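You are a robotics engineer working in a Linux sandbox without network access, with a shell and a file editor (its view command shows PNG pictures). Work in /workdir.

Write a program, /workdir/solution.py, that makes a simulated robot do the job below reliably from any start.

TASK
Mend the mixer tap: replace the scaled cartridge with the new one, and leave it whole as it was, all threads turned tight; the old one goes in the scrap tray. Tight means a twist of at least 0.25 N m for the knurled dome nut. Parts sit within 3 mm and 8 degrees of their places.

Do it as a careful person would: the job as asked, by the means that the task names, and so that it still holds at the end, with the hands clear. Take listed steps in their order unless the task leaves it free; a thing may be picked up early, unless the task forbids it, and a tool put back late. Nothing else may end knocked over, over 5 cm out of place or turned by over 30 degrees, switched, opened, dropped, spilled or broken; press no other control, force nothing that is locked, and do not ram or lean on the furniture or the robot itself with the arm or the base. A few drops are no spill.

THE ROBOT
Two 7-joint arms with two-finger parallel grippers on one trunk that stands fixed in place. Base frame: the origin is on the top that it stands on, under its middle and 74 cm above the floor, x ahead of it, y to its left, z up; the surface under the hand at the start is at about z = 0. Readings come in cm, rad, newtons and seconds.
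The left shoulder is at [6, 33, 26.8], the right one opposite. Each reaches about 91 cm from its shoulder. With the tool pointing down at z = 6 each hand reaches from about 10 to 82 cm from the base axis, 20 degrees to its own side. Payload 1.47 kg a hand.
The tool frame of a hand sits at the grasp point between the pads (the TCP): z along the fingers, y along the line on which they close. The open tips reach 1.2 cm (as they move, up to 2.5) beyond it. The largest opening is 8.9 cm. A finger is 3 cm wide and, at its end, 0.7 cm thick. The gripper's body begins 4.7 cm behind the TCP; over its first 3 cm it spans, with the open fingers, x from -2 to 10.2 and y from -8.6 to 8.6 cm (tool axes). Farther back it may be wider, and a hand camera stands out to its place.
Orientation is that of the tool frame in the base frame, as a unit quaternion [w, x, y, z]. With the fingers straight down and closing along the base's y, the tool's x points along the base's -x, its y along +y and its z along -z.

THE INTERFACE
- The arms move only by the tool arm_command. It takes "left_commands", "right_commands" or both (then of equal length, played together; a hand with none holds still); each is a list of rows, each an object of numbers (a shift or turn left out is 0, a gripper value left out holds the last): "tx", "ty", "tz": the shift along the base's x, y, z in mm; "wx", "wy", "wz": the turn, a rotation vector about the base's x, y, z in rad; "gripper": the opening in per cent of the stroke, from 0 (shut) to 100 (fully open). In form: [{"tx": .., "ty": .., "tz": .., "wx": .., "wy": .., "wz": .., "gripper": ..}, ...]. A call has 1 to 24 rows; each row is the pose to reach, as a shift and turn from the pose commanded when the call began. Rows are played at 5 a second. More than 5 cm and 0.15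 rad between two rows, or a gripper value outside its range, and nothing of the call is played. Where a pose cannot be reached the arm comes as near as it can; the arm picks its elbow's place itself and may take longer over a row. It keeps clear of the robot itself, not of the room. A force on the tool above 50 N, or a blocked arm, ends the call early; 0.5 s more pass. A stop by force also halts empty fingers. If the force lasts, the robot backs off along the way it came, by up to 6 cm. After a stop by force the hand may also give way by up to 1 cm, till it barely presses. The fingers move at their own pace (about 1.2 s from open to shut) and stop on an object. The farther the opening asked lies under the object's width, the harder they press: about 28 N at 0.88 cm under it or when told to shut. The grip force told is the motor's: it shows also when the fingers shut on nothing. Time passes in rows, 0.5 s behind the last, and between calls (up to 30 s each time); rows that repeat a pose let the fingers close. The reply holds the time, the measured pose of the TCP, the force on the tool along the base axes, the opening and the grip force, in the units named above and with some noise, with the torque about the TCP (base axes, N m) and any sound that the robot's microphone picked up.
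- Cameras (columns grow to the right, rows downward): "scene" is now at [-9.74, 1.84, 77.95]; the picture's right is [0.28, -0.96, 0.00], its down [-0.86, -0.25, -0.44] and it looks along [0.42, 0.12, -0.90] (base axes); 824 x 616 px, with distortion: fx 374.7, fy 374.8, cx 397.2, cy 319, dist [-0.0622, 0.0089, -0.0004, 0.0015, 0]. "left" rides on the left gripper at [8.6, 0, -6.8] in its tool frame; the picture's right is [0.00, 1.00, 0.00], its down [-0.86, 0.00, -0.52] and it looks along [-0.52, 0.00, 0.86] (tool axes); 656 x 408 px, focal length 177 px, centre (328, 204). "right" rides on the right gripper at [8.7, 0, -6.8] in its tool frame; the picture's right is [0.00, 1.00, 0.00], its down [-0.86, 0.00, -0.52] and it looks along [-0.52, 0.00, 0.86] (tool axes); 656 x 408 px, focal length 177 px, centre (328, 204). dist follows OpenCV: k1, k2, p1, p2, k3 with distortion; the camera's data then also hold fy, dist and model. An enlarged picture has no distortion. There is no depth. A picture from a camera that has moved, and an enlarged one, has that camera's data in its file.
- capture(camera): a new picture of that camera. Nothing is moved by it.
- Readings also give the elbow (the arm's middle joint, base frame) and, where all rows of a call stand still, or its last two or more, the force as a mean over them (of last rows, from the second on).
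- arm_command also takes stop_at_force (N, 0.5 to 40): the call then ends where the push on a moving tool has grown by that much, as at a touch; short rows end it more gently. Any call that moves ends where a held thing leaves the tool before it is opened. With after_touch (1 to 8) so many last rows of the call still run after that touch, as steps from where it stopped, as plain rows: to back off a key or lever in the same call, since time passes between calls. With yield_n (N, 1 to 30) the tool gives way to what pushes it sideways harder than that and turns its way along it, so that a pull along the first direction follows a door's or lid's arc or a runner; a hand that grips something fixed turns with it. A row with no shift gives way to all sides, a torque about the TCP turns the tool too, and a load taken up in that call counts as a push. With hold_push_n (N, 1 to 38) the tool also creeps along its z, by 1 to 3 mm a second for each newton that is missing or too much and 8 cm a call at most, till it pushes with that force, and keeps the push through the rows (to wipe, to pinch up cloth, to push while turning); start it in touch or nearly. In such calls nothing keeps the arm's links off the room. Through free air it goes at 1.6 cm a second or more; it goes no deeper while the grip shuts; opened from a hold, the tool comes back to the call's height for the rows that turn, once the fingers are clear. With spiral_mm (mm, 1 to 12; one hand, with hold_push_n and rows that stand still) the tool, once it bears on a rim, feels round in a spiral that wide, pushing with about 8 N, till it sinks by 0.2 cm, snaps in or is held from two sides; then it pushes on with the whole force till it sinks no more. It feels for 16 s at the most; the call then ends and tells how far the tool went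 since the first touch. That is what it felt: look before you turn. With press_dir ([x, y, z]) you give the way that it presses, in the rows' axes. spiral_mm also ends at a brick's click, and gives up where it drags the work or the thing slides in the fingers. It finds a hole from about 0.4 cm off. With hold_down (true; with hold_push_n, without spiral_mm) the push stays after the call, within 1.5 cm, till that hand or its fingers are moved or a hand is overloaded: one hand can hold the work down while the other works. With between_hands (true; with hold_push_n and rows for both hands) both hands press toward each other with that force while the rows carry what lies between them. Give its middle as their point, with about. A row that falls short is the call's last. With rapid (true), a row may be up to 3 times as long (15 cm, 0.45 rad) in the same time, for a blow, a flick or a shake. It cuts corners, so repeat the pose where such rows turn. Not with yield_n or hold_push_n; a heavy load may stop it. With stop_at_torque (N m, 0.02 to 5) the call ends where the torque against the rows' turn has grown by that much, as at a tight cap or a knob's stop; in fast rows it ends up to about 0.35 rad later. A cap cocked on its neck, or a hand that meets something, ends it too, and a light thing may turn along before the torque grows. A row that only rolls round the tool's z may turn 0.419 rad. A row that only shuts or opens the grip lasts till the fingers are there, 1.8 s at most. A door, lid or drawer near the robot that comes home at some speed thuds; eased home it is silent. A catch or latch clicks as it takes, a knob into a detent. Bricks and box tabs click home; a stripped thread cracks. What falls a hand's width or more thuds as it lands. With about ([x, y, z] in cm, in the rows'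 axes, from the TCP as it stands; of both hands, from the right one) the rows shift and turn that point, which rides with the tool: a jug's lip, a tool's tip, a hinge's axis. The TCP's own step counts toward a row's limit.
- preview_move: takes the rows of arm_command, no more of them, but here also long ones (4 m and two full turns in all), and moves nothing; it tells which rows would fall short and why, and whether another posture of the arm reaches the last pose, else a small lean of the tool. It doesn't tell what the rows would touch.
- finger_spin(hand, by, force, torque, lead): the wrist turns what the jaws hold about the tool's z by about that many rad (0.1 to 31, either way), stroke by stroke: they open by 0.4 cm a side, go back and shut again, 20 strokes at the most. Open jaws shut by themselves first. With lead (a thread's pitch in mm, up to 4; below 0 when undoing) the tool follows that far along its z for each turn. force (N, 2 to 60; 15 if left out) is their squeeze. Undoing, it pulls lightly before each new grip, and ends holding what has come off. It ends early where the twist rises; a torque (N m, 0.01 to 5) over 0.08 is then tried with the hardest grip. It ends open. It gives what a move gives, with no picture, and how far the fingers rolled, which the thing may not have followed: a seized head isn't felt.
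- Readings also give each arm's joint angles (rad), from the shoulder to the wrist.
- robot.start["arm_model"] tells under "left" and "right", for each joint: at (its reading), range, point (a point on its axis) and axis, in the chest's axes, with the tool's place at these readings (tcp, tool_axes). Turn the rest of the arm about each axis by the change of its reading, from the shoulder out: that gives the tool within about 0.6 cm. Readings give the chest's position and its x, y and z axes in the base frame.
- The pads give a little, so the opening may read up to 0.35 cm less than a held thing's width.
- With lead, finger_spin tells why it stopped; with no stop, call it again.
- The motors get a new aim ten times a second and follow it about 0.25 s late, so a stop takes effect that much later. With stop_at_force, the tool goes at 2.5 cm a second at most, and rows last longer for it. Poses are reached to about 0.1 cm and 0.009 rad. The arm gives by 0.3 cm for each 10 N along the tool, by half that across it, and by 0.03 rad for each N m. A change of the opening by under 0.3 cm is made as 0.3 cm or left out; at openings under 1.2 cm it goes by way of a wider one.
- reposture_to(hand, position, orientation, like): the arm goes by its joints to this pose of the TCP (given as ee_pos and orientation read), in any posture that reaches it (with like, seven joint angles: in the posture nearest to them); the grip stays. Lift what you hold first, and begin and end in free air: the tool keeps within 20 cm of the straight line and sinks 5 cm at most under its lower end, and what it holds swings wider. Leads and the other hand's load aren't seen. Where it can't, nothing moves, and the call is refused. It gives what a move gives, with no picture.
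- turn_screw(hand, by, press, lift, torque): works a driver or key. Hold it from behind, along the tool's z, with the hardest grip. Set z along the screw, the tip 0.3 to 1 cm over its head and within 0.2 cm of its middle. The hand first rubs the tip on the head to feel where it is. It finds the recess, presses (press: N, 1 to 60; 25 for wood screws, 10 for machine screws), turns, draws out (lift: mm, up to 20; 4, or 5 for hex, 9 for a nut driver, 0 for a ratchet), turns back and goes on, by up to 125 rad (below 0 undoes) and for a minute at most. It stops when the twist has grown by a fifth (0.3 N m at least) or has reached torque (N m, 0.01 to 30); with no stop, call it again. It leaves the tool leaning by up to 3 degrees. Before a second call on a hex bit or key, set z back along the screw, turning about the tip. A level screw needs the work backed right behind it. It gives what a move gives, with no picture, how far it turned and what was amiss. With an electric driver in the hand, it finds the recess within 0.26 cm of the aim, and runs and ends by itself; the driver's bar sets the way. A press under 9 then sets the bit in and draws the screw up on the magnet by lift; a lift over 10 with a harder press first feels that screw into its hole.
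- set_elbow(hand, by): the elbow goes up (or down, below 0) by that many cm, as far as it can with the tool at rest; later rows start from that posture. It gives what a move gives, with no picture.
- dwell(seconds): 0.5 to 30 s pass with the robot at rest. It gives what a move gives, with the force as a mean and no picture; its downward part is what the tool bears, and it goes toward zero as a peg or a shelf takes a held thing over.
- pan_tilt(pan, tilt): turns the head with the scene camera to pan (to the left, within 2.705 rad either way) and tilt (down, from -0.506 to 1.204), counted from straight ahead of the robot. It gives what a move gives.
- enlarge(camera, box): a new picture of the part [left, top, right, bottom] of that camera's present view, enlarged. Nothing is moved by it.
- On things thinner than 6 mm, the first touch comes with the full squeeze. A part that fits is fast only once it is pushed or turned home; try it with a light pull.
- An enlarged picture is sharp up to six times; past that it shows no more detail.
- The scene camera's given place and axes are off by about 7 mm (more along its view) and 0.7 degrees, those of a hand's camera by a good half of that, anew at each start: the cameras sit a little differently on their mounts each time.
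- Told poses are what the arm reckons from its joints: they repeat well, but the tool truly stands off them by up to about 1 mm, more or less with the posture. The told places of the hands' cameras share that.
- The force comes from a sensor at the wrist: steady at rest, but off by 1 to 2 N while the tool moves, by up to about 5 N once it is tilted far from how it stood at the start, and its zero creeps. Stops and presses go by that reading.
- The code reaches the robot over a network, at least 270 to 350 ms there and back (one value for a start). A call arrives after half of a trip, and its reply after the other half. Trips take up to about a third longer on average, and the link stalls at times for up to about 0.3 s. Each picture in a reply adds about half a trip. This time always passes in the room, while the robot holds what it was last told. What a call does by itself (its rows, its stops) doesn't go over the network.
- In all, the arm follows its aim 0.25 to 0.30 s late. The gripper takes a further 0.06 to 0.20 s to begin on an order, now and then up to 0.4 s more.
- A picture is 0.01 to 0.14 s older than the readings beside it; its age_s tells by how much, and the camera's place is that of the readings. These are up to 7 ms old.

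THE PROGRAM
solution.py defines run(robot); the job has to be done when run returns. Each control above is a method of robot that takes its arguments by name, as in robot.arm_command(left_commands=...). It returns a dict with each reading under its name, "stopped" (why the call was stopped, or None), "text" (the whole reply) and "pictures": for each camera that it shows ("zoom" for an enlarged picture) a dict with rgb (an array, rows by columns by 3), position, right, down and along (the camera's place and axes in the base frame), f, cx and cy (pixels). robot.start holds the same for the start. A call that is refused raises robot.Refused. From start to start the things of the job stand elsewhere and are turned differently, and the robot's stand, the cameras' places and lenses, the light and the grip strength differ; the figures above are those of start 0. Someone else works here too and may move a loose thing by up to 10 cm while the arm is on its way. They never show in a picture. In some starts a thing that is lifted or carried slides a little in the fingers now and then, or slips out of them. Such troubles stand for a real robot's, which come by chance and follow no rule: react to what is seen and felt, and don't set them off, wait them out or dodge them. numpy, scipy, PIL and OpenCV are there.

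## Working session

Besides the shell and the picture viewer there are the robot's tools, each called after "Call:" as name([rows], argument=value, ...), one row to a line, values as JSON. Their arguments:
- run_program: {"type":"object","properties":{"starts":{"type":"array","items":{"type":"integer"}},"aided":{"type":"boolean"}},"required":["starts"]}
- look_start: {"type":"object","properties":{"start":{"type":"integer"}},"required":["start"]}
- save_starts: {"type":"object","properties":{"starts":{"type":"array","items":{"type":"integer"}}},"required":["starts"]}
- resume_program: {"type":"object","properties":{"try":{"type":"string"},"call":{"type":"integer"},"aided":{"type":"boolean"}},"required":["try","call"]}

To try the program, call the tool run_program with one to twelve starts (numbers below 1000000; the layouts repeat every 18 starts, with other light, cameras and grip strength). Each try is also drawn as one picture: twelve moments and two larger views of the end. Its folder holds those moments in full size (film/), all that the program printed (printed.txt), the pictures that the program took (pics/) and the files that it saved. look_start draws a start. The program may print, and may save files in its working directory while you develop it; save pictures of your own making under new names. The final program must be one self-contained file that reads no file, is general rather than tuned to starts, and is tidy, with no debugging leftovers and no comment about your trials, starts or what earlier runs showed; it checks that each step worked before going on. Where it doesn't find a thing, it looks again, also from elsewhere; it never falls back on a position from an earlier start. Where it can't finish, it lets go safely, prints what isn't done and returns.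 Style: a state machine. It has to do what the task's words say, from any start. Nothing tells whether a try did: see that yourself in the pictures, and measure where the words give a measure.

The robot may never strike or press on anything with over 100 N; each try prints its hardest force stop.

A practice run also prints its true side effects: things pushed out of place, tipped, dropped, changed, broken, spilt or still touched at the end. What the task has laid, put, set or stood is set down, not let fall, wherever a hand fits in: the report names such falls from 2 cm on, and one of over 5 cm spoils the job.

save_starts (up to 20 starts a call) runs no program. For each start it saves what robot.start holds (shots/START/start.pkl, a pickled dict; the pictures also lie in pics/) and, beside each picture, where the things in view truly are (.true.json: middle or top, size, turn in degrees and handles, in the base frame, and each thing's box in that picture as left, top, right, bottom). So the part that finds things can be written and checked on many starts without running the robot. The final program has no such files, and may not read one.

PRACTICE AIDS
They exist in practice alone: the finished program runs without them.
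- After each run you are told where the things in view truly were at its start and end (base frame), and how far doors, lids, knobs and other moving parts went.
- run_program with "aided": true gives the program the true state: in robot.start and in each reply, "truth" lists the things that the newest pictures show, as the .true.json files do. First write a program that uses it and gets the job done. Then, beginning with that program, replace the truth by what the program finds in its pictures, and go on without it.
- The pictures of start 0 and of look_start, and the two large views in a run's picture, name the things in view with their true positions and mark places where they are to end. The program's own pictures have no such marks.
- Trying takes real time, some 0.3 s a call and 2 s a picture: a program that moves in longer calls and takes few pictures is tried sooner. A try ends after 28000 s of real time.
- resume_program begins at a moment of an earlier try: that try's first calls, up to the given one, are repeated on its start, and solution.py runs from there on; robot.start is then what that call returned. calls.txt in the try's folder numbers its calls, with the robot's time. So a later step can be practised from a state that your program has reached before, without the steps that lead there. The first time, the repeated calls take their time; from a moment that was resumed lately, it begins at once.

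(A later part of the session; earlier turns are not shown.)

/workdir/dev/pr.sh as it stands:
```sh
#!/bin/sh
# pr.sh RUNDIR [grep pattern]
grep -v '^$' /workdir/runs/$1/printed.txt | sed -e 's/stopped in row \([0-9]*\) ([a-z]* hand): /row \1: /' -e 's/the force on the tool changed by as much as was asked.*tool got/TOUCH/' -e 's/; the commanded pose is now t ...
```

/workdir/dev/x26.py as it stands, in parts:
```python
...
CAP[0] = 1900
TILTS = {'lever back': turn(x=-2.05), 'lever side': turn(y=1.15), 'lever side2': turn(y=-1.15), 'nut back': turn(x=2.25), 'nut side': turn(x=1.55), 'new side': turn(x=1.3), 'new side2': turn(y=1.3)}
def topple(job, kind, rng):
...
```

```bash
cd /workdir; cat src/e_plan.py
```

```text
# ---------------------------------------------------------------- grips

HOVER, CRUISE, CEILING = 4.5, 24.0, 47.0
SPARE_OPENING = 1.8
MOST_LEAN = 1.15
LYING = 1.5


class Grip(NamedTuple):
    """A way to hold a part: the tool's pose in its frame. A square grip is the one for fitting it to the tap."""

    tool: np.ndarray
    width: float
    cost: float = 0.0
    square: bool = False


def grips_at(centre, width, costs, fits=False, frame=np.eye(4)):
    """Grips from all sides on a place of a part; costs are by the turn of the closing line, in degrees."""
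    grips = []
    for (yaw, cost), pitch in itertools.product(costs.items(), np.arange(-180, 180, 7.5)):
        towards = shift(*centre) @ frame @ turn(z=np.radians(yaw)) @ DOWN @ turn(y=np.radians(pitch))
        for aside, depth, extra in ((0, 1.0, 0), (0, 0.55, 0.7), (-0.8, 0.55, 1.5), (0.8, 0.55, 1.5)):
            grips.append(Grip(towards @ shift(x=aside, z=depth - tip_reach(width)), width, cost + extra,
                              fits and pitch == 0 and extra == 0))
    return grips


def cartridge_grips():
    return (grips_at((0, 0, 5.5), 1.0, {90: 0, -90: 0, 0: 0.6, 180: 0.6}, fits=True)
            + grips_at((0, 0, 5.5), 1.25, {yaw: 4.0 for yaw in range(0, 360, 30) if yaw % 90})
            + grips_at((0, 0, 1.5), 3.5, dict.fromkeys(range(0, 360, 30), 3.0)))


GRIPS = {"lever": grips_at((0, 0, 1.35), 3.8, {side + yaw: 0.05 * abs(yaw) for side in (-90, 90)
                                              for yaw in range(-30, 31, 15)}, fits=True)
         + grips_at((0, -4.2, 2.55), 2.1, {90: 4.0, -90: 4.0})
         + grips_at((0, -4.2, 2.55), 0.72, {90: 4.0, -90: 4.0}, frame=turn(x=-0.12) @ turn(y=np.pi / 2)),
         "nut": grips_at((0, 0, 1.35), 5.25, dict.fromkeys(range(0, 360, 15), 0.0), fits=True),
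         "old": cartridge_grips()}
GRIPS["new"] = GRIPS["old"]


def lean_of(tool):
    return np.arccos(np.clip(-tool[..., 2, 2], -1.0, 1.0))


def raised(tool):
    return shift(z=max(0.0, CRUISE - tool[2, 3])) @ tool


def clears_ground(tools, width, level=0.0):
    """Whether the hand stays off the ground at some poses, both open and shut on a width."""
    balls = np.r_[finger_balls(width), finger_balls(width + SPARE_OPENING), PALM_BALLS + [0, 0, 0, 0.5]]
    return (tools[..., 2, :3] @ balls[:, :3].T + tools[..., 2, 3:] - balls[:, 3]).min(-1) > level + 0.2


def fits_round(name, grip):
    """Whether the hand can come to a grip and shut with nothing but its pads touching the part."""
    coming = [moved_balls(shift(z=-back), hand_balls(grip.width + SPARE_OPENING)) for back in (0, 1.2, 2.4, 3.6)]
    balls = moved_balls(grip.tool, np.vstack(coming + [finger_balls(grip.width + 0.4)]))
    return SHAPES[name].gap(balls[:, :3], balls[:, 3]) > 0


def stance(name, grip):
    """The most upright pose on the ground from which a part in a grip rights itself or lies still; or None."""
    tilts, axis = np.radians(np.arange(0, 181, 3)), unit(np.cross(grip.tool[:3, 2], [0, 0, -1.0]))
    poses = np.tile(np.eye(4), (len(tilts), 1, 1))
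    poses[:, :3, :3] = Rotation.from_rotvec(np.outer(tilts, axis)).as_matrix()
    poses[:, 2, 3] = -(poses[:, 2, :3] @ SHAPES[name].corners.T).min(1)
    heights, tools = poses[:, 2] @ [*MASS_CENTRE[name], 1], poses @ grip.tool
    rights_itself = np.logical_and.accumulate((np.gradient(heights, tilts) > 0.3) | (tilts < 0.45)) & (tilts < LYING)
    lies_still = heights <= ndimage.minimum_filter1d(heights, 3)
    good = (rights_itself | lies_still) & (lean_of(tools) < MOST_LEAN) & clears_ground(tools, grip.width)
    return SHAPES[name].grounded(poses[good.argmax()]) if good.any() else None


def righting_cost(name, grip):
    """How far a part is from standing when it is let go from a grip; None if it cannot be set down so."""
    pose = stance(name, grip)
    if pose is None:
        return None
    return 6 * tilt_of(pose) + carry(pose, MASS_CENTRE[name])[2] + 15 * (tilt_of(pose) > LYING)


def is_unsteady(name, pose):
    """Whether a part is the dome nut on its side, which is apt to topple onto its dome."""
    return name == "nut" and abs(tilt_of(pose) - np.pi / 2) < 0.3


def level_stance(name, pose):
    """The pose on the ground, upright or lying, that is nearest to a pose."""
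    axis = unit(np.cross(pose[:3, 2], [0, 0, 1.0]))
    return SHAPES[name].grounded(turn(*axis * wrapped(tilt_of(pose), np.pi / 2)) @ pose)


# ---------------------------------------------------------------- the room

class Misfit(NamedTuple):
    aside: float
    up: float
    tilt: float
    yaw: float

    def within(self, up):
        return self.aside < 0.28 and self.up < up and self.tilt < 0.07 + 0.1 * up and abs(self.yaw) < 0.11


class Room:
    """What is known of the table and of the things on it, and where a hand may go."""

    def __init__(self, arms):
        self.arms, self.mat, self.poses, self.last_seen = arms, Mat(), {}, {}

    def set_tap(self, pose):
        """Notes the pose of the tap while it is still whole."""
        self.poses["tap"] = pose
        self.poses.update({name: self.seat(name) for name in ("old", "nut", "lever")})

    def other(self, arm):
        return next(each for each in self.arms if each is not arm)

    def seat(self, name):
        return self.poses["tap"] @ shift(z=SEAT_HEIGHT[name])

    def over_tap(self, pose, aside=2):
        return "tap" in self.poses and pose[2, 3] > 7 and np.hypot(*(pose - self.poses["tap"])[:2, 3]) < aside

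    def on_tap(self, name):
        return self.over_tap(self.poses[name])

    def misfit(self, name):
        """How far a part on the tap is from its seat: aside, up, tilted and turned."""
        pose = inverse(self.seat(name)) @ self.poses[name]
        return Misfit(np.hypot(*pose[:2, 3]), pose[2, 3], tilt_of(pose), wrapped(yaw_of(pose), PERIOD[name]))

    def in_tray(self, name):
        middle = carry(inverse(self.poses["tray"]) @ self.poses[name], SHAPES[name].middle)
        return bool((np.abs(middle) < [5.5, 4.5, 4.5]).all())

    def neighbours(self, name):
        """The other loose things on the table that a thing may have knocked against."""
        centre = np.array([[*carry(self.poses[name], SHAPES[name].middle), 0]])
        return [other for other in LOOSE if other != name and other in self.poses and not self.on_tap(other)
                and SHAPES[other].gap(carry(inverse(self.poses[other]), centre[:, :3]), centre[:, 3], 9) < 8]

    def ground(self, places, name):
        """Some places where a thing may lie: for a part they are raised on the tap's plate and in the tray."""
        places = np.array(places, float) * [1, 1, 0]
        for base, half, level in (("tap", (7, 6), PLATE_TOP), ("tray", (6, 5), TRAY_FLOOR)):
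            if name in PARTS and base in self.poses:
                places[(np.abs(carry(inverse(self.poses[base]), places)[:, :2]) < half).all(1), 2] = level
        return places

    def open_mat(self, step):
        """Points on the mat, a step apart, but not at the feet of the arms."""
        places = self.mat.places(step)
        return places[np.all([arm.polar(places.T)[0] > 12 for arm in self.arms], axis=0)]

    def hider(self, *skip, without=None):
        """A test of which points the robot (without one arm) and the things (but some) hide from a view."""
        poses = {**self.poses, **{arm.held: arm.load_pose for arm in self.arms if arm.held}}
        things = [(SHAPES[name], inverse(pose), -1.5 if name == "leaflet" else 0.0)
                  for name, pose in poses.items() if name not in skip]
        robot = np.vstack([arm.foot if arm is without else arm.balls() for arm in self.arms])

        def hidden(view, points):
            balls = robot[np.linalg.norm(robot[:, :3] - view.eye, axis=1) > robot[:, 3] + 1.5]
            rays, centres = points - view.eye, balls[:, :3] - view.eye
            lengths = np.linalg.norm(rays, axis=1, keepdims=True)
            ahead = rays @ centres.T / lengths
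            misses = (centres ** 2).sum(1) - ahead ** 2 + (ahead - np.clip(ahead, 0, lengths)) ** 2
            covers = [(misses < balls[:, 3] ** 2).any(1)] + [solid.entry(view.eye, points) < 1 for solid in CAMERA_MAST]
            covers += [shape.hides(carry(into, view.eye), carry(into, points), depth) for shape, into, depth in things]
            return np.any(covers, axis=0)

        return hidden

    def gap(self, balls, skip=()):
        """The least distance of some balls from the things, and from the wall behind the table."""
        points, radii = balls[:, :3], balls[:, 3]
        gaps = [SHAPES[name].gap(carry(inverse(pose), points), radii)
                for name, pose in self.poses.items() if name not in skip]
        return min(gaps + [(self.mat.room_ahead(points) - radii).min()])

    def link_gap(self, arm, joints):
        return self.gap(arm.link_balls(joints))

    def robot_gap(self, arm, balls, guarded=None):
        """The least distance of some balls at the end of one arm from the mast, and of larger ones from the arms."""
        arms = np.vstack([each.foot if each is arm else each.balls() for each in self.arms])
        gaps = [(solid.distance(balls[:, :3]) - balls[:, 3]).min() for solid in CAMERA_MAST]
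        return min(*gaps, ball_gap(balls if guarded is None else guarded, arms))

    def strain(self, arm, tool, opening, skip=()):
        """How awkward a pose of the hand is, from 0 up; None where it is out of reach or touches something."""
        fingers, palm = moved_balls(tool, finger_balls(opening)), moved_balls(tool, PALM_BALLS)
        gap = min(self.gap(fingers, skip), self.gap(palm) - 0.5)
        own = self.robot_gap(arm, np.r_[fingers, palm], moved_balls(tool, guard_balls(opening)))
        if gap < 0.2 or own < -0.8:
            return None
        joints = arm.posture(tool)
        if joints is None or (links := self.link_gap(arm, joints)) < 0.5:
            return None
        elbow, twist, wrist, roll = np.abs(joints[3:])
        squeeze = lean_of(tool) * (3 - self.robot_gap(arm, arm.link_balls(joints)[-5:]))
        excess = [2.5 - gap, 5 - own, 4 - links, squeeze, elbow - 2.9, 1.35 - elbow, 0.3 - wrist, (0.7 - wrist) * twist,
                  roll, roll - 2.0]
        return np.maximum(excess, 0) @ [1, 0.5, 0.5, 1, 8, 4, 4, 10, 0.15, 3]

    def stage(self, arm, poses):
        """The first of some poses, as far as an arm may follow them before its elbow has to be put back on top."""
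        for count, joints in enumerate(arm.course(poses)):
            if abs(joints[2]) > max(0.08, self.link_gap(arm, joints) / 8):
                return poses[:max(1, count)]
        return poses

    def links_pass(self, arm, poses):
        """Whether an arm can keep its elbow on top on a way, and its links off the things and the wall."""
        least = min(0.5, self.link_gap(arm, arm.joints) - 0.5)
        postures = itertools.dropwhile(lambda joints: joints is None, map(arm.posture, poses[::2]))
        return all(joints is not None and self.link_gap(arm, joints) > least for joints in postures)

    def path(self, arm, goal, opening, turning, ceiling):
        """The poses up and across to over a goal, as low as is clear, and those down to it; or None."""
        start, level = arm.aim, arm.crossing(goal, turning)
        length, balls = apart(level[0], level[-1])[0], arm.end_balls(opening)
        ends, sweep = swept([start, goal], balls), swept(level, balls)
        at_ends = min(0.5, self.gap(ends) - 0.05)
        wanted = min(2.0, max(at_ends, 0.3 * length), self.gap(ends + [0, 0, 50, 0]) - 0.05)
        lowest = (8.0 if length > 4 else 3.0) - (sweep[:, 2] - sweep[:, 3]).min()
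        slope = np.linspace(start[2, 3], goal[2, 3], len(level))
        for guard in (np.r_[guard_balls(opening), arm.load_balls()], balls):
            own_at_ends = min(0.0, self.robot_gap(arm, ends, swept([start, goal], guard)) - 0.05)
            for height in np.arange(max(min(slope.max(), CRUISE), lowest), ceiling, 1.5):
                across = [shift(z=max(height, z)) @ pose for z, pose in zip(slope, level)]
                sweep = swept(across, balls)
                if self.gap(sweep) > wanted and self.robot_gap(arm, sweep, swept(across, guard)) > own_at_ends:
                    up, down = straight(start, across[0]), straight(across[-1], goal)
                    clear = self.gap(swept(up + down, balls)) >= at_ends and self.links_pass(arm, across + down)
                    return (up + across[1:], down) if clear else None
        return None

    def exits(self, arm):
        """The poses near a hand to which it can go, and from which it can rise; the nearest and roomiest first."""
        start, balls, guard = arm.aim, arm.end_balls(arm.opening), guard_balls(arm.opening)
        least, options = min(0.0, self.gap(moved_balls(start, balls)) - 0.05), []
        steps = np.vstack([np.zeros(3)] + [circle(radius, z, 8) for radius in (2, 4, 8) for z in (0, 6)])
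        for step, roll in itertools.product(steps, (0, -0.5, 0.5)):
            tool = shift(*step) @ start @ turn(z=roll)
            rising = straight(tool, raised(tool), 2.0)
            if self.gap(swept(straight(start, tool, 1.0) + rising, balls)) > least:
                own = self.robot_gap(arm, swept(rising, balls), swept(rising, guard))
                way = np.linalg.norm(step) + 6 * abs(roll)
                options.append((way and way + 2 * max(0, 4 - own) + 8 * (arm.posture(rising[-1]) is None), tool))
        return cheapest(options)

    def retreats(self, arm, places):
        """High poses of a hand with their postures, first those that keep the arm far from over some places."""
        def crowding(joints):
            balls = arm.balls_at(STROKE, *joints)[len(arm.foot):]
            balls = balls[balls[:, 3] > 3]
            gaps = np.linalg.norm(balls[:, None, :2] - np.array(places)[:, :2], axis=2) - balls[:, 3:]
            return np.exp(-gaps / 6).max(1).sum() + 0.05 * abs(joints[2]) + 10 * (self.gap(balls) < 3)

        options = []
        for reach, bearing in itertools.product((26, 36), np.radians(np.arange(-120, 121, 15))):
            tool = standing(*arm.shoulder[:2], 38, bearing) @ shift(x=reach) @ DOWN
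            strain = self.strain(arm, tool, STROKE)
            if strain is not None:
                postures = (arm.posture(tool, swivel) for swivel in (0, -0.6, 0.6, -1.2, 1.2))
                joints = min((each for each in postures if each is not None), key=crowding)
                outside, far = self.mat.margin(place_of(tool)) == 0, apart(tool, arm.aim)[0]
                options.append((strain + 10 * crowding(joints) + 2 * outside + 0.02 * far, (tool, joints)))
        return cheapest(options)

    def leeway(self, arm, name, place):
        """How much room there is round a place on the mat for a part, and over it for a hand."""
        column = np.array([(*place[:2], z, radius) for z, radius in ((2, 3.0), (9, 4.5), (16, 6.0), (34, 8.0))])
        return min(self.gap(column[:3], [name]), self.robot_gap(arm, column) - 2, self.mat.margin(place) - 5)

    def free_spots(self, arm, name, taker):
        """Bare places where an arm can stand a part for the taker to take it up again, roomy and near the tap first."""
        tap, options, spots = place_of(self.poses["tap"]), [], []
        for place in self.mat.places(2.0, tap, 50):
            reach = taker.polar(place)[0]
            if place[0] > 10 and 24 < reach < 60 and (gap := self.leeway(arm, name, place)) > 0:
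                cost = 0.1 * np.linalg.norm(place - tap) + 0.6 * max(0, 6 - gap) + 0.2 * max(0, 30 - reach)
                options.append((cost, place))
        for place in cheapest(options):
            if all(np.linalg.norm(place - spot) > 3.5 for spot in spots):
                spots.append(place)
        return spots

    def tray_spots(self):
        return carry(self.poses["tray"], sorted(grid((0, -1.7, 1.7, -3.4, 3.4), (0, -2.4, 2.4), [TRAY_FLOOR]).tolist(),
                                                key=lambda spot: np.hypot(*spot[:2])))

    def placings(self, arm, name, grip, pose, spots, room):
        """The ways to set a part down on some spots in a stance, with some room round it, as (strain, pose)."""
        hand_yaw = yaw_of(pose @ grip.tool)
        for spot in spots:
            bearing = arm.polar(spot)[1]
            options = []
            for roll in np.radians([0, 30, -30, 60, -60, 90, -90, 120, -120, 145, -145]):
                placed = standing(*spot, bearing + roll - hand_yaw) @ pose
                outline = moved_balls(placed, SHAPES[name].balls)
                outline[:, 2] = np.maximum(outline[:, 2], 1.5)
                if min(self.gap(outline, [name]), self.robot_gap(arm, outline)) > room:
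                    tool = placed @ grip.tool
                    strain = self.strain(arm, tool, grip.width + SPARE_OPENING, [name])
                    leaving = (shift(z=6) @ tool @ shift(z=-back) for back in (0, HOVER))
                    if strain is not None and all(arm.posture(each) is not None for each in leaving):
                        options.append((strain, placed))
            yield from sorted(options, key=lambda option: option[0])[:3]

    def swing(self, arm, pose, tool):
        """The poses by which a hand swings from a leaning grip to over the nut on its side, if there is room."""
        axis, rim, width = unit(np.cross([0, 0, 1.0], pose[:3, 2])), carry(pose, [0, 0, -0.3]), arm.hold.width
        tools = [shift(*rim) @ turn(*axis * angle) @ shift(*-rim) @ tool for angle in np.linspace(0, 1.05, 13)]
        free = all(clears_ground(each, width) and self.strain(arm, each, width) is not None for each in tools[:1:-3])
        return tools if free else []

    def seatings(self, arm, name, grip):
        """The ways to fit a part to the tap with a grip, as (strain, pose)."""
        seats = [self.seat(name) @ turn(z=angle) for angle in ALIKE_TURNS[name]]
        for seat in sorted(seats, key=lambda seat: abs(arm.roll(seat @ grip.tool))):
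            strain = self.strain(arm, seat @ grip.tool, grip.width + SPARE_OPENING, PARTS)
            if strain is not None:
                yield strain, seat

    def grips(self, arm, name, pose, rate):
        """The grips by which an arm can take a part at a pose, the best first; rate(grip) adds a cost, or None."""
        grips, askew = GRIPS[name], 0.3 + np.sin(tilt_of(pose)) * self.over_tap(pose, 6)
        tools, widths = pose @ np.array([grip.tool for grip in grips]), np.array([grip.width for grip in grips])
        usable = (lean_of(tools) < MOST_LEAN) & (np.abs(tools[:, 2, 1]) < askew)
        for width in np.unique(widths):
            usable[widths == width] &= clears_ground(tools[widths == width], width)

        def access(grip):
            tool = pose @ grip.tool
            if not fits_round(name, grip) or arm.posture(tool @ shift(z=-HOVER)) is None:
                return None
            return self.strain(arm, tool, grip.width + SPARE_OPENING, [name])

        return cheapest_by_stages(((grips[i].cost + 3 * lean_of(tools[i]) + 2 * abs(tools[i, 2, 1]), grips[i])
                                   for i in np.flatnonzero(usable)), rate, access)

    def slides(self, arm, name):
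        """The shifts by which a part can slide to where there is more room, the best first."""
        pose, options = self.poses[name], []
        centre, outline = carry(pose, MASS_CENTRE[name]), moved_balls(shift(z=0.3) @ pose, SHAPES[name].balls)
        for way in np.vstack([circle(length, count=12) for length in (2.5, 5, 7.5, 10)]):
            sweep = swept([shift(*share * way) for share in (0.25, 0.5, 0.75, 1)], outline)
            gain = self.leeway(arm, name, centre + way) - self.leeway(arm, name, centre)
            if gain > 0.5 and min(self.gap(sweep, [name]), self.robot_gap(arm, sweep)) > -0.3:
                options.append((0.1 * np.linalg.norm(way) - gain, way))
        return cheapest(options)

    def shoves(self, arm, name, way):
        """The poses from which the shut fingers can push a part along a way, the most upright first."""
        pose, fingers = self.poses[name], finger_balls(0)
        centre, backs = carry(pose, MASS_CENTRE[name]), np.outer(np.arange(0, 12, 0.5), -unit(way))
        leans = np.vstack([np.zeros(3)] + [circle(lean, count=8) for lean in (0.4, 0.75, 1.05)])
        heights = sorted({max(level + 0.5, centre[2] - 1.3) for level in (0, PLATE_TOP)})

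        def is_free(tool):
            return SHAPES[name].gap(carry(inverse(pose) @ tool, fingers[:, :3]), fingers[:, 3]) > 0.4

        for lean, roll, height in itertools.product(leans, np.radians([90, -90, 0, 180]), heights):
            tool = turn(*lean) @ turn(z=np.arctan2(way[1], way[0]) + roll) @ DOWN @ shift(z=-tip_reach(0))
            tool = shift(*centre[:2], height - (moved_balls(tool, fingers) @ [0, 0, 1, -1]).min()) @ tool
            start = next(filter(is_free, (shift(*back) @ tool for back in backs)), tool)
            if start is not tool and not is_free(tool) and clears_ground(start, 0):
                passed = [shift(*share * way) @ start for share in (1, 0.6, 0.3, 0)]
                if all(self.strain(arm, each, 0, [name]) is not None for each in passed):
                    if self.strain(arm, start @ shift(z=-HOVER), 0) is not None:
                        yield start
```

```bash
cd /workdir; sed -e "s/'nut back': turn(x=2.25)/'nut back': turn(x=1.8)/" dev/x26.py > dev/x27.py; dev/build.sh dev/hooks.py dev/x27.py; cat dev/build.sh
```

```text
#!/bin/sh
# build.sh [extra dev files...]
cd /workdir; cat src/*.py "$@" > solution.py; python -m py_compile solution.py && rm -rf __pycache__
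```

Call:
run_program(starts=[2,14,0,9,13,7], aided=true)

```text
start 2: the program ran to its end; ended at 759 s after 461 calls; force stops 0; side effects: none; picture: runs/045_start2/film.png
truly, at the start (base frame, cm): new cartridge middle [11.0, 1.2, 3.3], turned 122.0 degrees; knurled dome nut middle [18.0, 15.0, 10.9], turned 0.0 degrees; tap lever middle [18.0, 11.5, 14.1], turned 0.0 degrees; scrap top [18.8, -15.9, 0.4], turned -118.0 degrees; leaflet middle [49.8, 3.4, 13.3], turned -103.0 degrees; scrap tray middle [18.8, -15.9, 1.5], turned -118.0 degrees
truly, at the end (base frame, cm): new cartridge middle [11.0, 1.2, 3.3], turned 122.0 degrees; knurled dome nut middle [29.9, -1.0, 1.3], turned -127.0 degrees; tap lever middle [34.0, 15.0, 1.7], turned -30.0 degrees; scaled cartridge middle [18.0, 15.0, 11.0], turned 0.0 degrees; scrap top [18.8, -15.9, 0.4], turned -118.0 degrees; leaflet middle [49.8, 3.4, 13.3], turned -103.0 degrees; scrap tray middle [18.8, -15.9, 1.5], turned -118.0 degrees
                                                                                                                                                                                                                                                                                                                                                                                                                                                                                                                                                                                                                                                                                                                                                                                                                                                                                                                                                                                                                                                                                                                                                                                                                                                                                                                                                                                                     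                                                                                                                                                                                                                                                                                                                                                                                                                                                                                                                                                                                                                                                                                                                                                                                                                                                                                                                                                                                                                                                                                                                                                                                    .
SUMMARY

start 14: the program ran to its end; ended at 690 s after 397 calls; force stops 0; side effects: none; picture: runs/045_start14/film.png
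truly, at the start (base frame, cm): new cartridge middle [18.5, -40.4, 3.3], turned 101.0 degrees; knurled dome nut middle [26.9, -15.5, 10.9], turned 45.0 degrees; tap lever middle [29.3, -18.0, 14.1], turned 45.0 degrees; scrap top [44.7, -34.5, 0.4], turned -51.0 degrees; leaflet middle [49.5, -8.0, 13.3], turned -38.0 degrees
truly, at the end (base frame, cm): new cartridge middle [18.5, -40.4, 3.3], turned 101.0 degrees; knurled dome nut middle [52.0, -49.0, 1.3], turned 14.0 degrees; tap lever middle [34.1, -47.1, 1.7], turned 33.0 degrees; scaled cartridge middle [26.9, -15.5, 11.0], turned 45.0 degrees; scrap top [44.7, -34.5, 0.4], turned -51.0 degrees; scrap tray middle [44.7, -34.5, 1.5], turned -51.0 degrees
                                                                                                                                                                                                                                                                                                                                                                                                                                                                                                                                                                                                                                                                                                                                                                                                                                                                                                                                                                                                                                                                                                                                                                                                                                                                                                                                                                                                                                                                                                                                                                                                                                                                                                                                   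                                                                                                                                                                                                                                                                                                                                                                                                                                                                                                                                                                                                                                                                                                                                                                                                                                                      .
SUMMARY

start 0: the program ran to its end; ended at 856 s after 523 calls; force stops 0; side effects: none; picture: runs/045_start0/film.png
truly, at the start (base frame, cm): new cartridge middle [13.0, 10.1, 3.3], turned 11.0 degrees; knurled dome nut middle [18.0, 25.0, 10.9], turned 0.0 degrees; tap lever middle [18.0, 21.5, 14.1], turned 0.0 degrees; scrap top [18.9, -10.4, 0.4], turned -65.0 degrees; leaflet middle [39.6, 37.4, 13.3], turned -75.0 degrees; scrap tray middle [18.9, -10.4, 1.5], turned -65.0 degrees
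truly, at the end (base frame, cm): new cartridge middle [13.0, 10.1, 3.3], turned 11.0 degrees; knurled dome nut middle [48.0, 5.0, 1.3], turned -23.0 degrees; tap lever middle [32.1, 3.1, 1.7], turned 114.0 degrees; scaled cartridge middle [18.0, 25.0, 11.0], turned 0.0 degrees; scrap top [18.9, -10.4, 0.4], turned -65.0 degrees; leaflet middle [39.6, 37.4, 13.3], turned -75.0 degrees; scrap tray middle [18.9, -10.4, 1.5], turned -65.0 degrees
                                                                                                                                                                                                                                                                                                                                                                                                                                                                                                                                                                                                                                                                                                                                                                                                                                                                                                                                                                                                                                                                                                                                                                                                                                                                                                                                                                                                                                                                                                                                                                                                                                                                                                                                                                                                                                                                                                                                                                                                                              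                                                                                                                                                                                                                                                                                                                                                                                                                                                                                                                                                           .
SUMMARY

start 9: the program ran to its end; ended at 718 s after 428 calls; force stops 0; side effects: none; picture: runs/045_start9/film.png
truly, at the start (base frame, cm): new cartridge middle [46.5, -27.2, 3.3], turned -11.0 degrees; knurled dome nut middle [34.0, -22.6, 10.9], turned 45.0 degrees; tap lever middle [36.4, -25.1, 14.1], turned 45.0 degrees; scrap top [47.4, -52.1, 0.4], turned -56.0 degrees; leaflet middle [50.9, 5.7, 13.3], turned -37.0 degrees
truly, at the end (base frame, cm): new cartridge middle [46.5, -27.2, 3.3], turned -11.0 degrees; knurled dome nut middle [56.0, -36.9, 1.3], turned -67.0 degrees; tap lever middle [24.0, -8.9, 1.7], turned 83.0 degrees; scaled cartridge middle [34.0, -22.6, 11.0], turned 45.0 degrees; scrap top [47.4, -52.1, 0.4], turned -56.0 degrees; scrap tray middle [47.4, -52.1, 1.5], turned -56.0 degrees; leaflet middle [50.9, 5.7, 13.3], turned -37.0 degrees
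                                                                                                                                                                                                                                                                                                                                                                                                                                                                                                                                                                                                                                                                                                                                                                                                                                                                                                                                                                                                                                                                                                                                                                                                                                                                                                                                                                                                                                                                                                                                                                                                                                                                                                                                                                                                                                                                                                                                                                                                                                                                                                                                                                                                                                                                                                                                                                                                                                                                                                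                                                                                         .
SUMMARY

start 13: the program ran to its end; ended at 632 s after 377 calls; force stops 0; side effects: none; picture: runs/045_start13/film.png
truly, at the start (base frame, cm): new cartridge middle [20.2, -29.8, 3.3], turned -167.0 degrees; knurled dome nut middle [19.8, -8.5, 10.9], turned 45.0 degrees; tap lever middle [22.2, -10.9, 14.1], turned 45.0 degrees; scrap top [36.3, -39.7, 0.4], turned -79.0 degrees; leaflet middle [36.8, 6.1, 13.3], turned -25.0 degrees; scrap tray middle [36.3, -39.7, 1.5], turned -79.0 degrees
truly, at the end (base frame, cm): new cartridge middle [20.2, -29.8, 3.3], turned -167.0 degrees; knurled dome nut middle [52.0, -31.0, 1.3], turned -36.0 degrees; tap lever middle [42.0, -21.0, 1.7], turned -72.0 degrees; scaled cartridge middle [19.8, -8.5, 11.0], turned 45.0 degrees; scrap top [36.3, -39.7, 0.4], turned -79.0 degrees; scrap tray middle [36.3, -39.7, 1.5], turned -79.0 degrees; leaflet middle [36.8, 6.1, 13.3], turned -25.0 degrees
                                                                                                                                                                                                                                                                                                                                                                                                                                                                                                                                                                                                                                                                                                                                                                                                                                                                                                                                                                                                                                                                                                                                                                                                                                                                                                                                                              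                                                                                                                                                                                                                                                                                                                                                                                                                                                                                                                                                                                                                                                                                                                                                                                                                                                                                                                                                                                                                                                                                                                                                                                                                           .
SUMMARY

start 7: the program ran to its end; ended at 719 s after 421 calls; force stops 0; side effects: none; picture: runs/045_start7/film.png
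truly, at the start (base frame, cm): new cartridge middle [18.0, 14.4, 3.3], turned 73.0 degrees; knurled dome nut middle [33.9, 22.6, 10.9], turned -45.0 degrees; tap lever middle [31.5, 20.2, 14.1], turned -45.0 degrees; scrap top [23.7, -0.5, 0.4], turned 160.0 degrees; scrap tray middle [23.7, -0.5, 1.5], turned 160.0 degrees; leaflet middle [56.4, 12.6, 13.3], turned -118.0 degrees
truly, at the end (base frame, cm): new cartridge middle [18.0, 14.4, 3.3], turned 73.0 degrees; knurled dome nut middle [36.0, 43.0, 1.3], turned 132.0 degrees; tap lever middle [46.0, 35.0, 1.7], turned -57.0 degrees; scaled cartridge middle [33.9, 22.6, 11.0], turned -45.0 degrees; scrap top [23.7, -0.5, 0.4], turned 160.0 degrees; leaflet middle [56.4, 12.6, 13.3], turned -118.0 degrees
                                                                                                                                                                                                                                                                                                                                                                                                                                                                                                                                                                                                                                                                                                                                                                                                                                                                                                                                                                                                                                                                                                                                                                                                                                                                                                                                                                                                                                                                                                                                                                                                                                                                               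                                                                                                                                                                                                                                                                                                                                                                                                                                                                                                                                                                                                                                                                                                                                                                                                                                                                                                          .
SUMMARY
```

```bash
cd /workdir; for s in 2 14 0 9 13 7; do echo "--- $s"; dev/pr.sh 045_start$s 'TOPPLED|cannot|tipped|ERECTED|FAILED|Setback|park|heard'; done
```

```text
--- 2
[51 t82]     right stopped: None ['heard: pop'] p [18.09, 15.04, 17.47] F [-0.3, 0.3, -1.4] w 3.81
[52 t83]   park lever stance 0
[120 t207]   park nut stance 0
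[149 t254] TOPPLED nut back at [ 31.15 -26.05   4.39] yaw 39 tilt 103 | err [  2.03 -26.01   1.44] -0deg truetilt 0 BAD
[173 t294]   park nut stance 90
[185 t315]   tipped up at [ 48.26 -26.26   2.73] yaw -169 tilt 90 | err [ 0.19 -0.44 -6.49] 0deg truetilt 88 BAD F [-0.5 -0.1  0.6]
[233 t394]   park nut stance 57
[267 t448] ERECTED nut
[267 t448]   park nut stance 0
[295 t491] TOPPLED nut back at [ 32.51 -32.13   4.87] yaw -158 tilt 103 | err [  2.14 -29.98   1.92] 0deg truetilt 0 BAD
[318 t528]   park nut stance 90
[329 t549]   tipped up at [ 48.27 -26.24   2.73] yaw 11 tilt 90 | err [ 0.21 -0.41 -6.59] -0deg truetilt 88 BAD F [-0.6  0.1  0.5]
[379 t627]   park nut stance 57
[402 t666] ERECTED nut
[402 t666]   park nut stance 0
[425 t699] Setback in topple there is no way to bring the dome nut to its place
[427 t702]   park nut stance 0
[448 t734] ERECTED nut
[448 t734]   park nut stance 0
--- 14
[53 t81]     right stopped: None ['heard: pop'] p [26.79, -15.47, 17.41] F [0.4, -0.1, -1.1] w 3.81
[54 t82]   park lever stance 0
[122 t210]   park nut stance 0
[163 t278] TOPPLED nut back at [ 47.29 -53.98   4.96] yaw 142 tilt 103 | err [ 27.95 -60.09   2.01] -0deg truetilt 0 BAD
[189 t324]   park nut stance 90
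[204 t354]   tipped up at [ 51.25 -50.19   2.4 ] yaw -143 tilt 30 | err [-0.6  -0.86 -6.11] -0deg truetilt 88 BAD F [-0.4  0.5  0.4]
[217 t375] ERECTED nut
[217 t375]   park nut stance 0
[245 t420] TOPPLED nut back at [ 49.24 -52.66   4.87] yaw -73 tilt 103 | err [-3.96 -4.02  1.92] 0deg truetilt 0 BAD
[279 t475]   park nut stance 90
[293 t504]   tipped up at [ 51.2  -50.08   2.13] yaw -108 tilt 31 | err [-0.65 -0.64 -6.32] -0deg truetilt 90 BAD F [-0.5  0.5  0.2]
[306 t526] ERECTED nut
[306 t526]   park nut stance 0
[334 t570] TOPPLED nut back at [ 46.99 -53.77   4.41] yaw 129 tilt 103 | err [-4.04 -3.89  1.46] 0deg truetilt 0 BAD
[358 t615]   park nut stance 90
[373 t644]   tipped up at [ 51.22 -50.     2.27] yaw -126 tilt 30 | err [-0.63 -0.67 -6.05] 0deg truetilt 90 BAD F [-0.4  0.8  0.1]
[386 t666] ERECTED nut
[386 t666]   park nut stance 0
--- 0
[54 t85]     right stopped: None ['heard: pop'] p [17.97, 25.09, 15.13] F [-2.2, 2.3, -0.4] w 3.8
[56 t89]   park lever stance 0
[227 t350]   park nut stance 0
[239 t366] cannot topple nut back
[248 t379] ERECTED nut
[248 t379]   park nut stance 0
[261 t392] cannot topple nut back
[270 t407] ERECTED nut
[270 t407]   park nut stance 0
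[301 t451] TOPPLED nut back at [ 35.7  -20.17   7.4 ] yaw 164 tilt 103 | err [  6.04 -31.97   4.45] 0deg truetilt 0 BAD
[386 t595]   park nut stance 180
[413 t676]   park nut stance 90
[426 t702]   tipped up at [48.28  3.81  2.69] yaw 11 tilt 90 | err [ 0.1  -0.08 -6.72] 0deg truetilt 90 BAD F [0.2 1.2 0.2]
[491 t799]   park nut stance 27
[512 t833] ERECTED nut
[512 t833]   park nut stance 0
--- 9
[50 t78]     right stopped: None ['heard: pop'] p [33.89, -22.75, 17.43] F [-0.1, -0.2, -1.4] w 3.8
[51 t79]   park lever stance 0
[119 t200]   park nut stance 0
[149 t250] TOPPLED nut back at [ 30.3  -43.77   4.88] yaw -14 tilt 103 | err [-26.11  -8.18   1.93] -0deg truetilt 0 BAD
[177 t297]   park nut stance 90
[191 t326]   tipped up at [ 59.75 -28.07   2.09] yaw -83 tilt 31 | err [-0.39 -0.7  -5.65] -0deg truetilt 90 BAD F [ 2.2  1.  -1. ]
[204 t348] ERECTED nut
[204 t348]   park nut stance 0
[232 t391] TOPPLED nut back at [ 43.01 -10.31   4.44] yaw 56 tilt 103 | err [-11.96  25.9    1.5 ] -0deg truetilt 0 BAD
[253 t429]   park nut stance 90
[268 t459]   tipped up at [ 59.99 -28.31   2.35] yaw -100 tilt 30 | err [-0.05 -0.95 -6.06] 0deg truetilt 90 BAD F [ 1.2  1.1 -0.6]
[282 t482] ERECTED nut
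[282 t482]   park nut stance 0
[311 t526] TOPPLED nut back at [ 47.64 -13.84   4.46] yaw 19 tilt 103 | err [-8.05 21.89  1.51] 0deg truetilt 0 BAD
[338 t572]   park nut stance 90
[347 t587]   tipped up at [ 60.22 -28.24   2.58] yaw 6 tilt 90 | err [ 0.12 -0.15 -6.73] 0deg truetilt 90 BAD F [ 1.4  1.  -0.7]
[395 t659]   park nut stance 15
[417 t694] ERECTED nut
[417 t694]   park nut stance 0
--- 13
[51 t80]     right stopped: None ['heard: pop'] p [19.83, -8.41, 17.46] F [0.7, -0.2, -1.0] w 3.8
[52 t81]   park lever stance 0
[120 t203]   park nut stance 0
[150 t255] TOPPLED nut back at [ 54.89 -42.12   4.44] yaw -45 tilt 103 | err [  1.9  -11.99   1.49] 0deg truetilt 0 BAD
[179 t301]   park nut stance 90
[194 t330]   tipped up at [ 55.93 -26.13   2.07] yaw -80 tilt 31 | err [-0.14 -0.66 -5.76] -0deg truetilt 90 BAD F [0.5 0.4 1. ]
[207 t351] ERECTED nut
[207 t351]   park nut stance 0
[235 t393] TOPPLED nut back at [ 55.8  -23.79   4.44] yaw 9 tilt 103 | err [4.   5.98 1.49] -0deg truetilt 0 BAD
[257 t430]   park nut stance 90
[272 t460]   tipped up at [ 55.91 -26.1    2.11] yaw -80 tilt 30 | err [-0.16 -0.63 -5.62] 0deg truetilt 90 BAD F [0.5 0.2 0.6]
[285 t480] ERECTED nut
[285 t480]   park nut stance 0
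[314 t521] TOPPLED nut back at [ 56.37 -19.77   4.45] yaw -17 tilt 103 | err [ 4.01 10.04  1.5 ] -0deg truetilt 0 BAD
[338 t560]   park nut stance 90
[353 t588]   tipped up at [ 55.92 -26.18   2.05] yaw -63 tilt 30 | err [-0.14 -0.72 -5.77] 0deg truetilt 90 BAD F [0.5 0.3 0.4]
[366 t609] ERECTED nut
[366 t609]   park nut stance 0
--- 7
[49 t81]     left stopped: None ['heard: pop'] p [33.88, 22.76, 17.44] F [-0.1, 0.5, -1.1] w 3.81
[50 t82]   park lever stance 0
[118 t204]   park nut stance 0
[120 t209]     left stopped: row 16: the held thing left the tool ['heard: thud'] p [35.96, 43.12, 19.81] F [-0.2, 0.2, 0.8] w 2.57
[121 t212] Setback in topple the dome nut slipped out of the fingers
[198 t332]   park nut stance 90
[213 t363] Setback the dome nut slipped out of the fingers
[240 t407] ERECTED nut
[240 t407]   park nut stance 0
[268 t450] TOPPLED nut back at [36.74 53.04  4.45] yaw 88 tilt 103 | err [ 1.98 10.    1.51] 0deg truetilt 0 BAD
[292 t492]   park nut stance 90
[307 t522]   tipped up at [45.46 50.12  2.55] yaw 146 tilt 30 | err [-0.38  0.6  -5.08] -0deg truetilt 90 BAD F [0.5 0.8 2.5]
[329 t556] ERECTED nut
[329 t556]   park nut stance 0
[358 t604] TOPPLED nut back at [39.3  44.01  4.37] yaw 144 tilt 103 | err [4.04 2.01 1.43] -0deg truetilt 0 BAD
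[382 t645]   park nut stance 90
[397 t675]   tipped up at [45.35 50.    2.4 ] yaw 145 tilt 31 | err [-0.48  0.57 -5.53] 0deg truetilt 88 BAD F [0.5 0.6 2.4]
[410 t696] ERECTED nut
[410 t696]   park nut stance 0
```

```bash
cd /workdir; rm -rf dev/src_045; cp -r src dev/src_045; dev/build.sh dev/hooks.py
```

```text
(no output)
```

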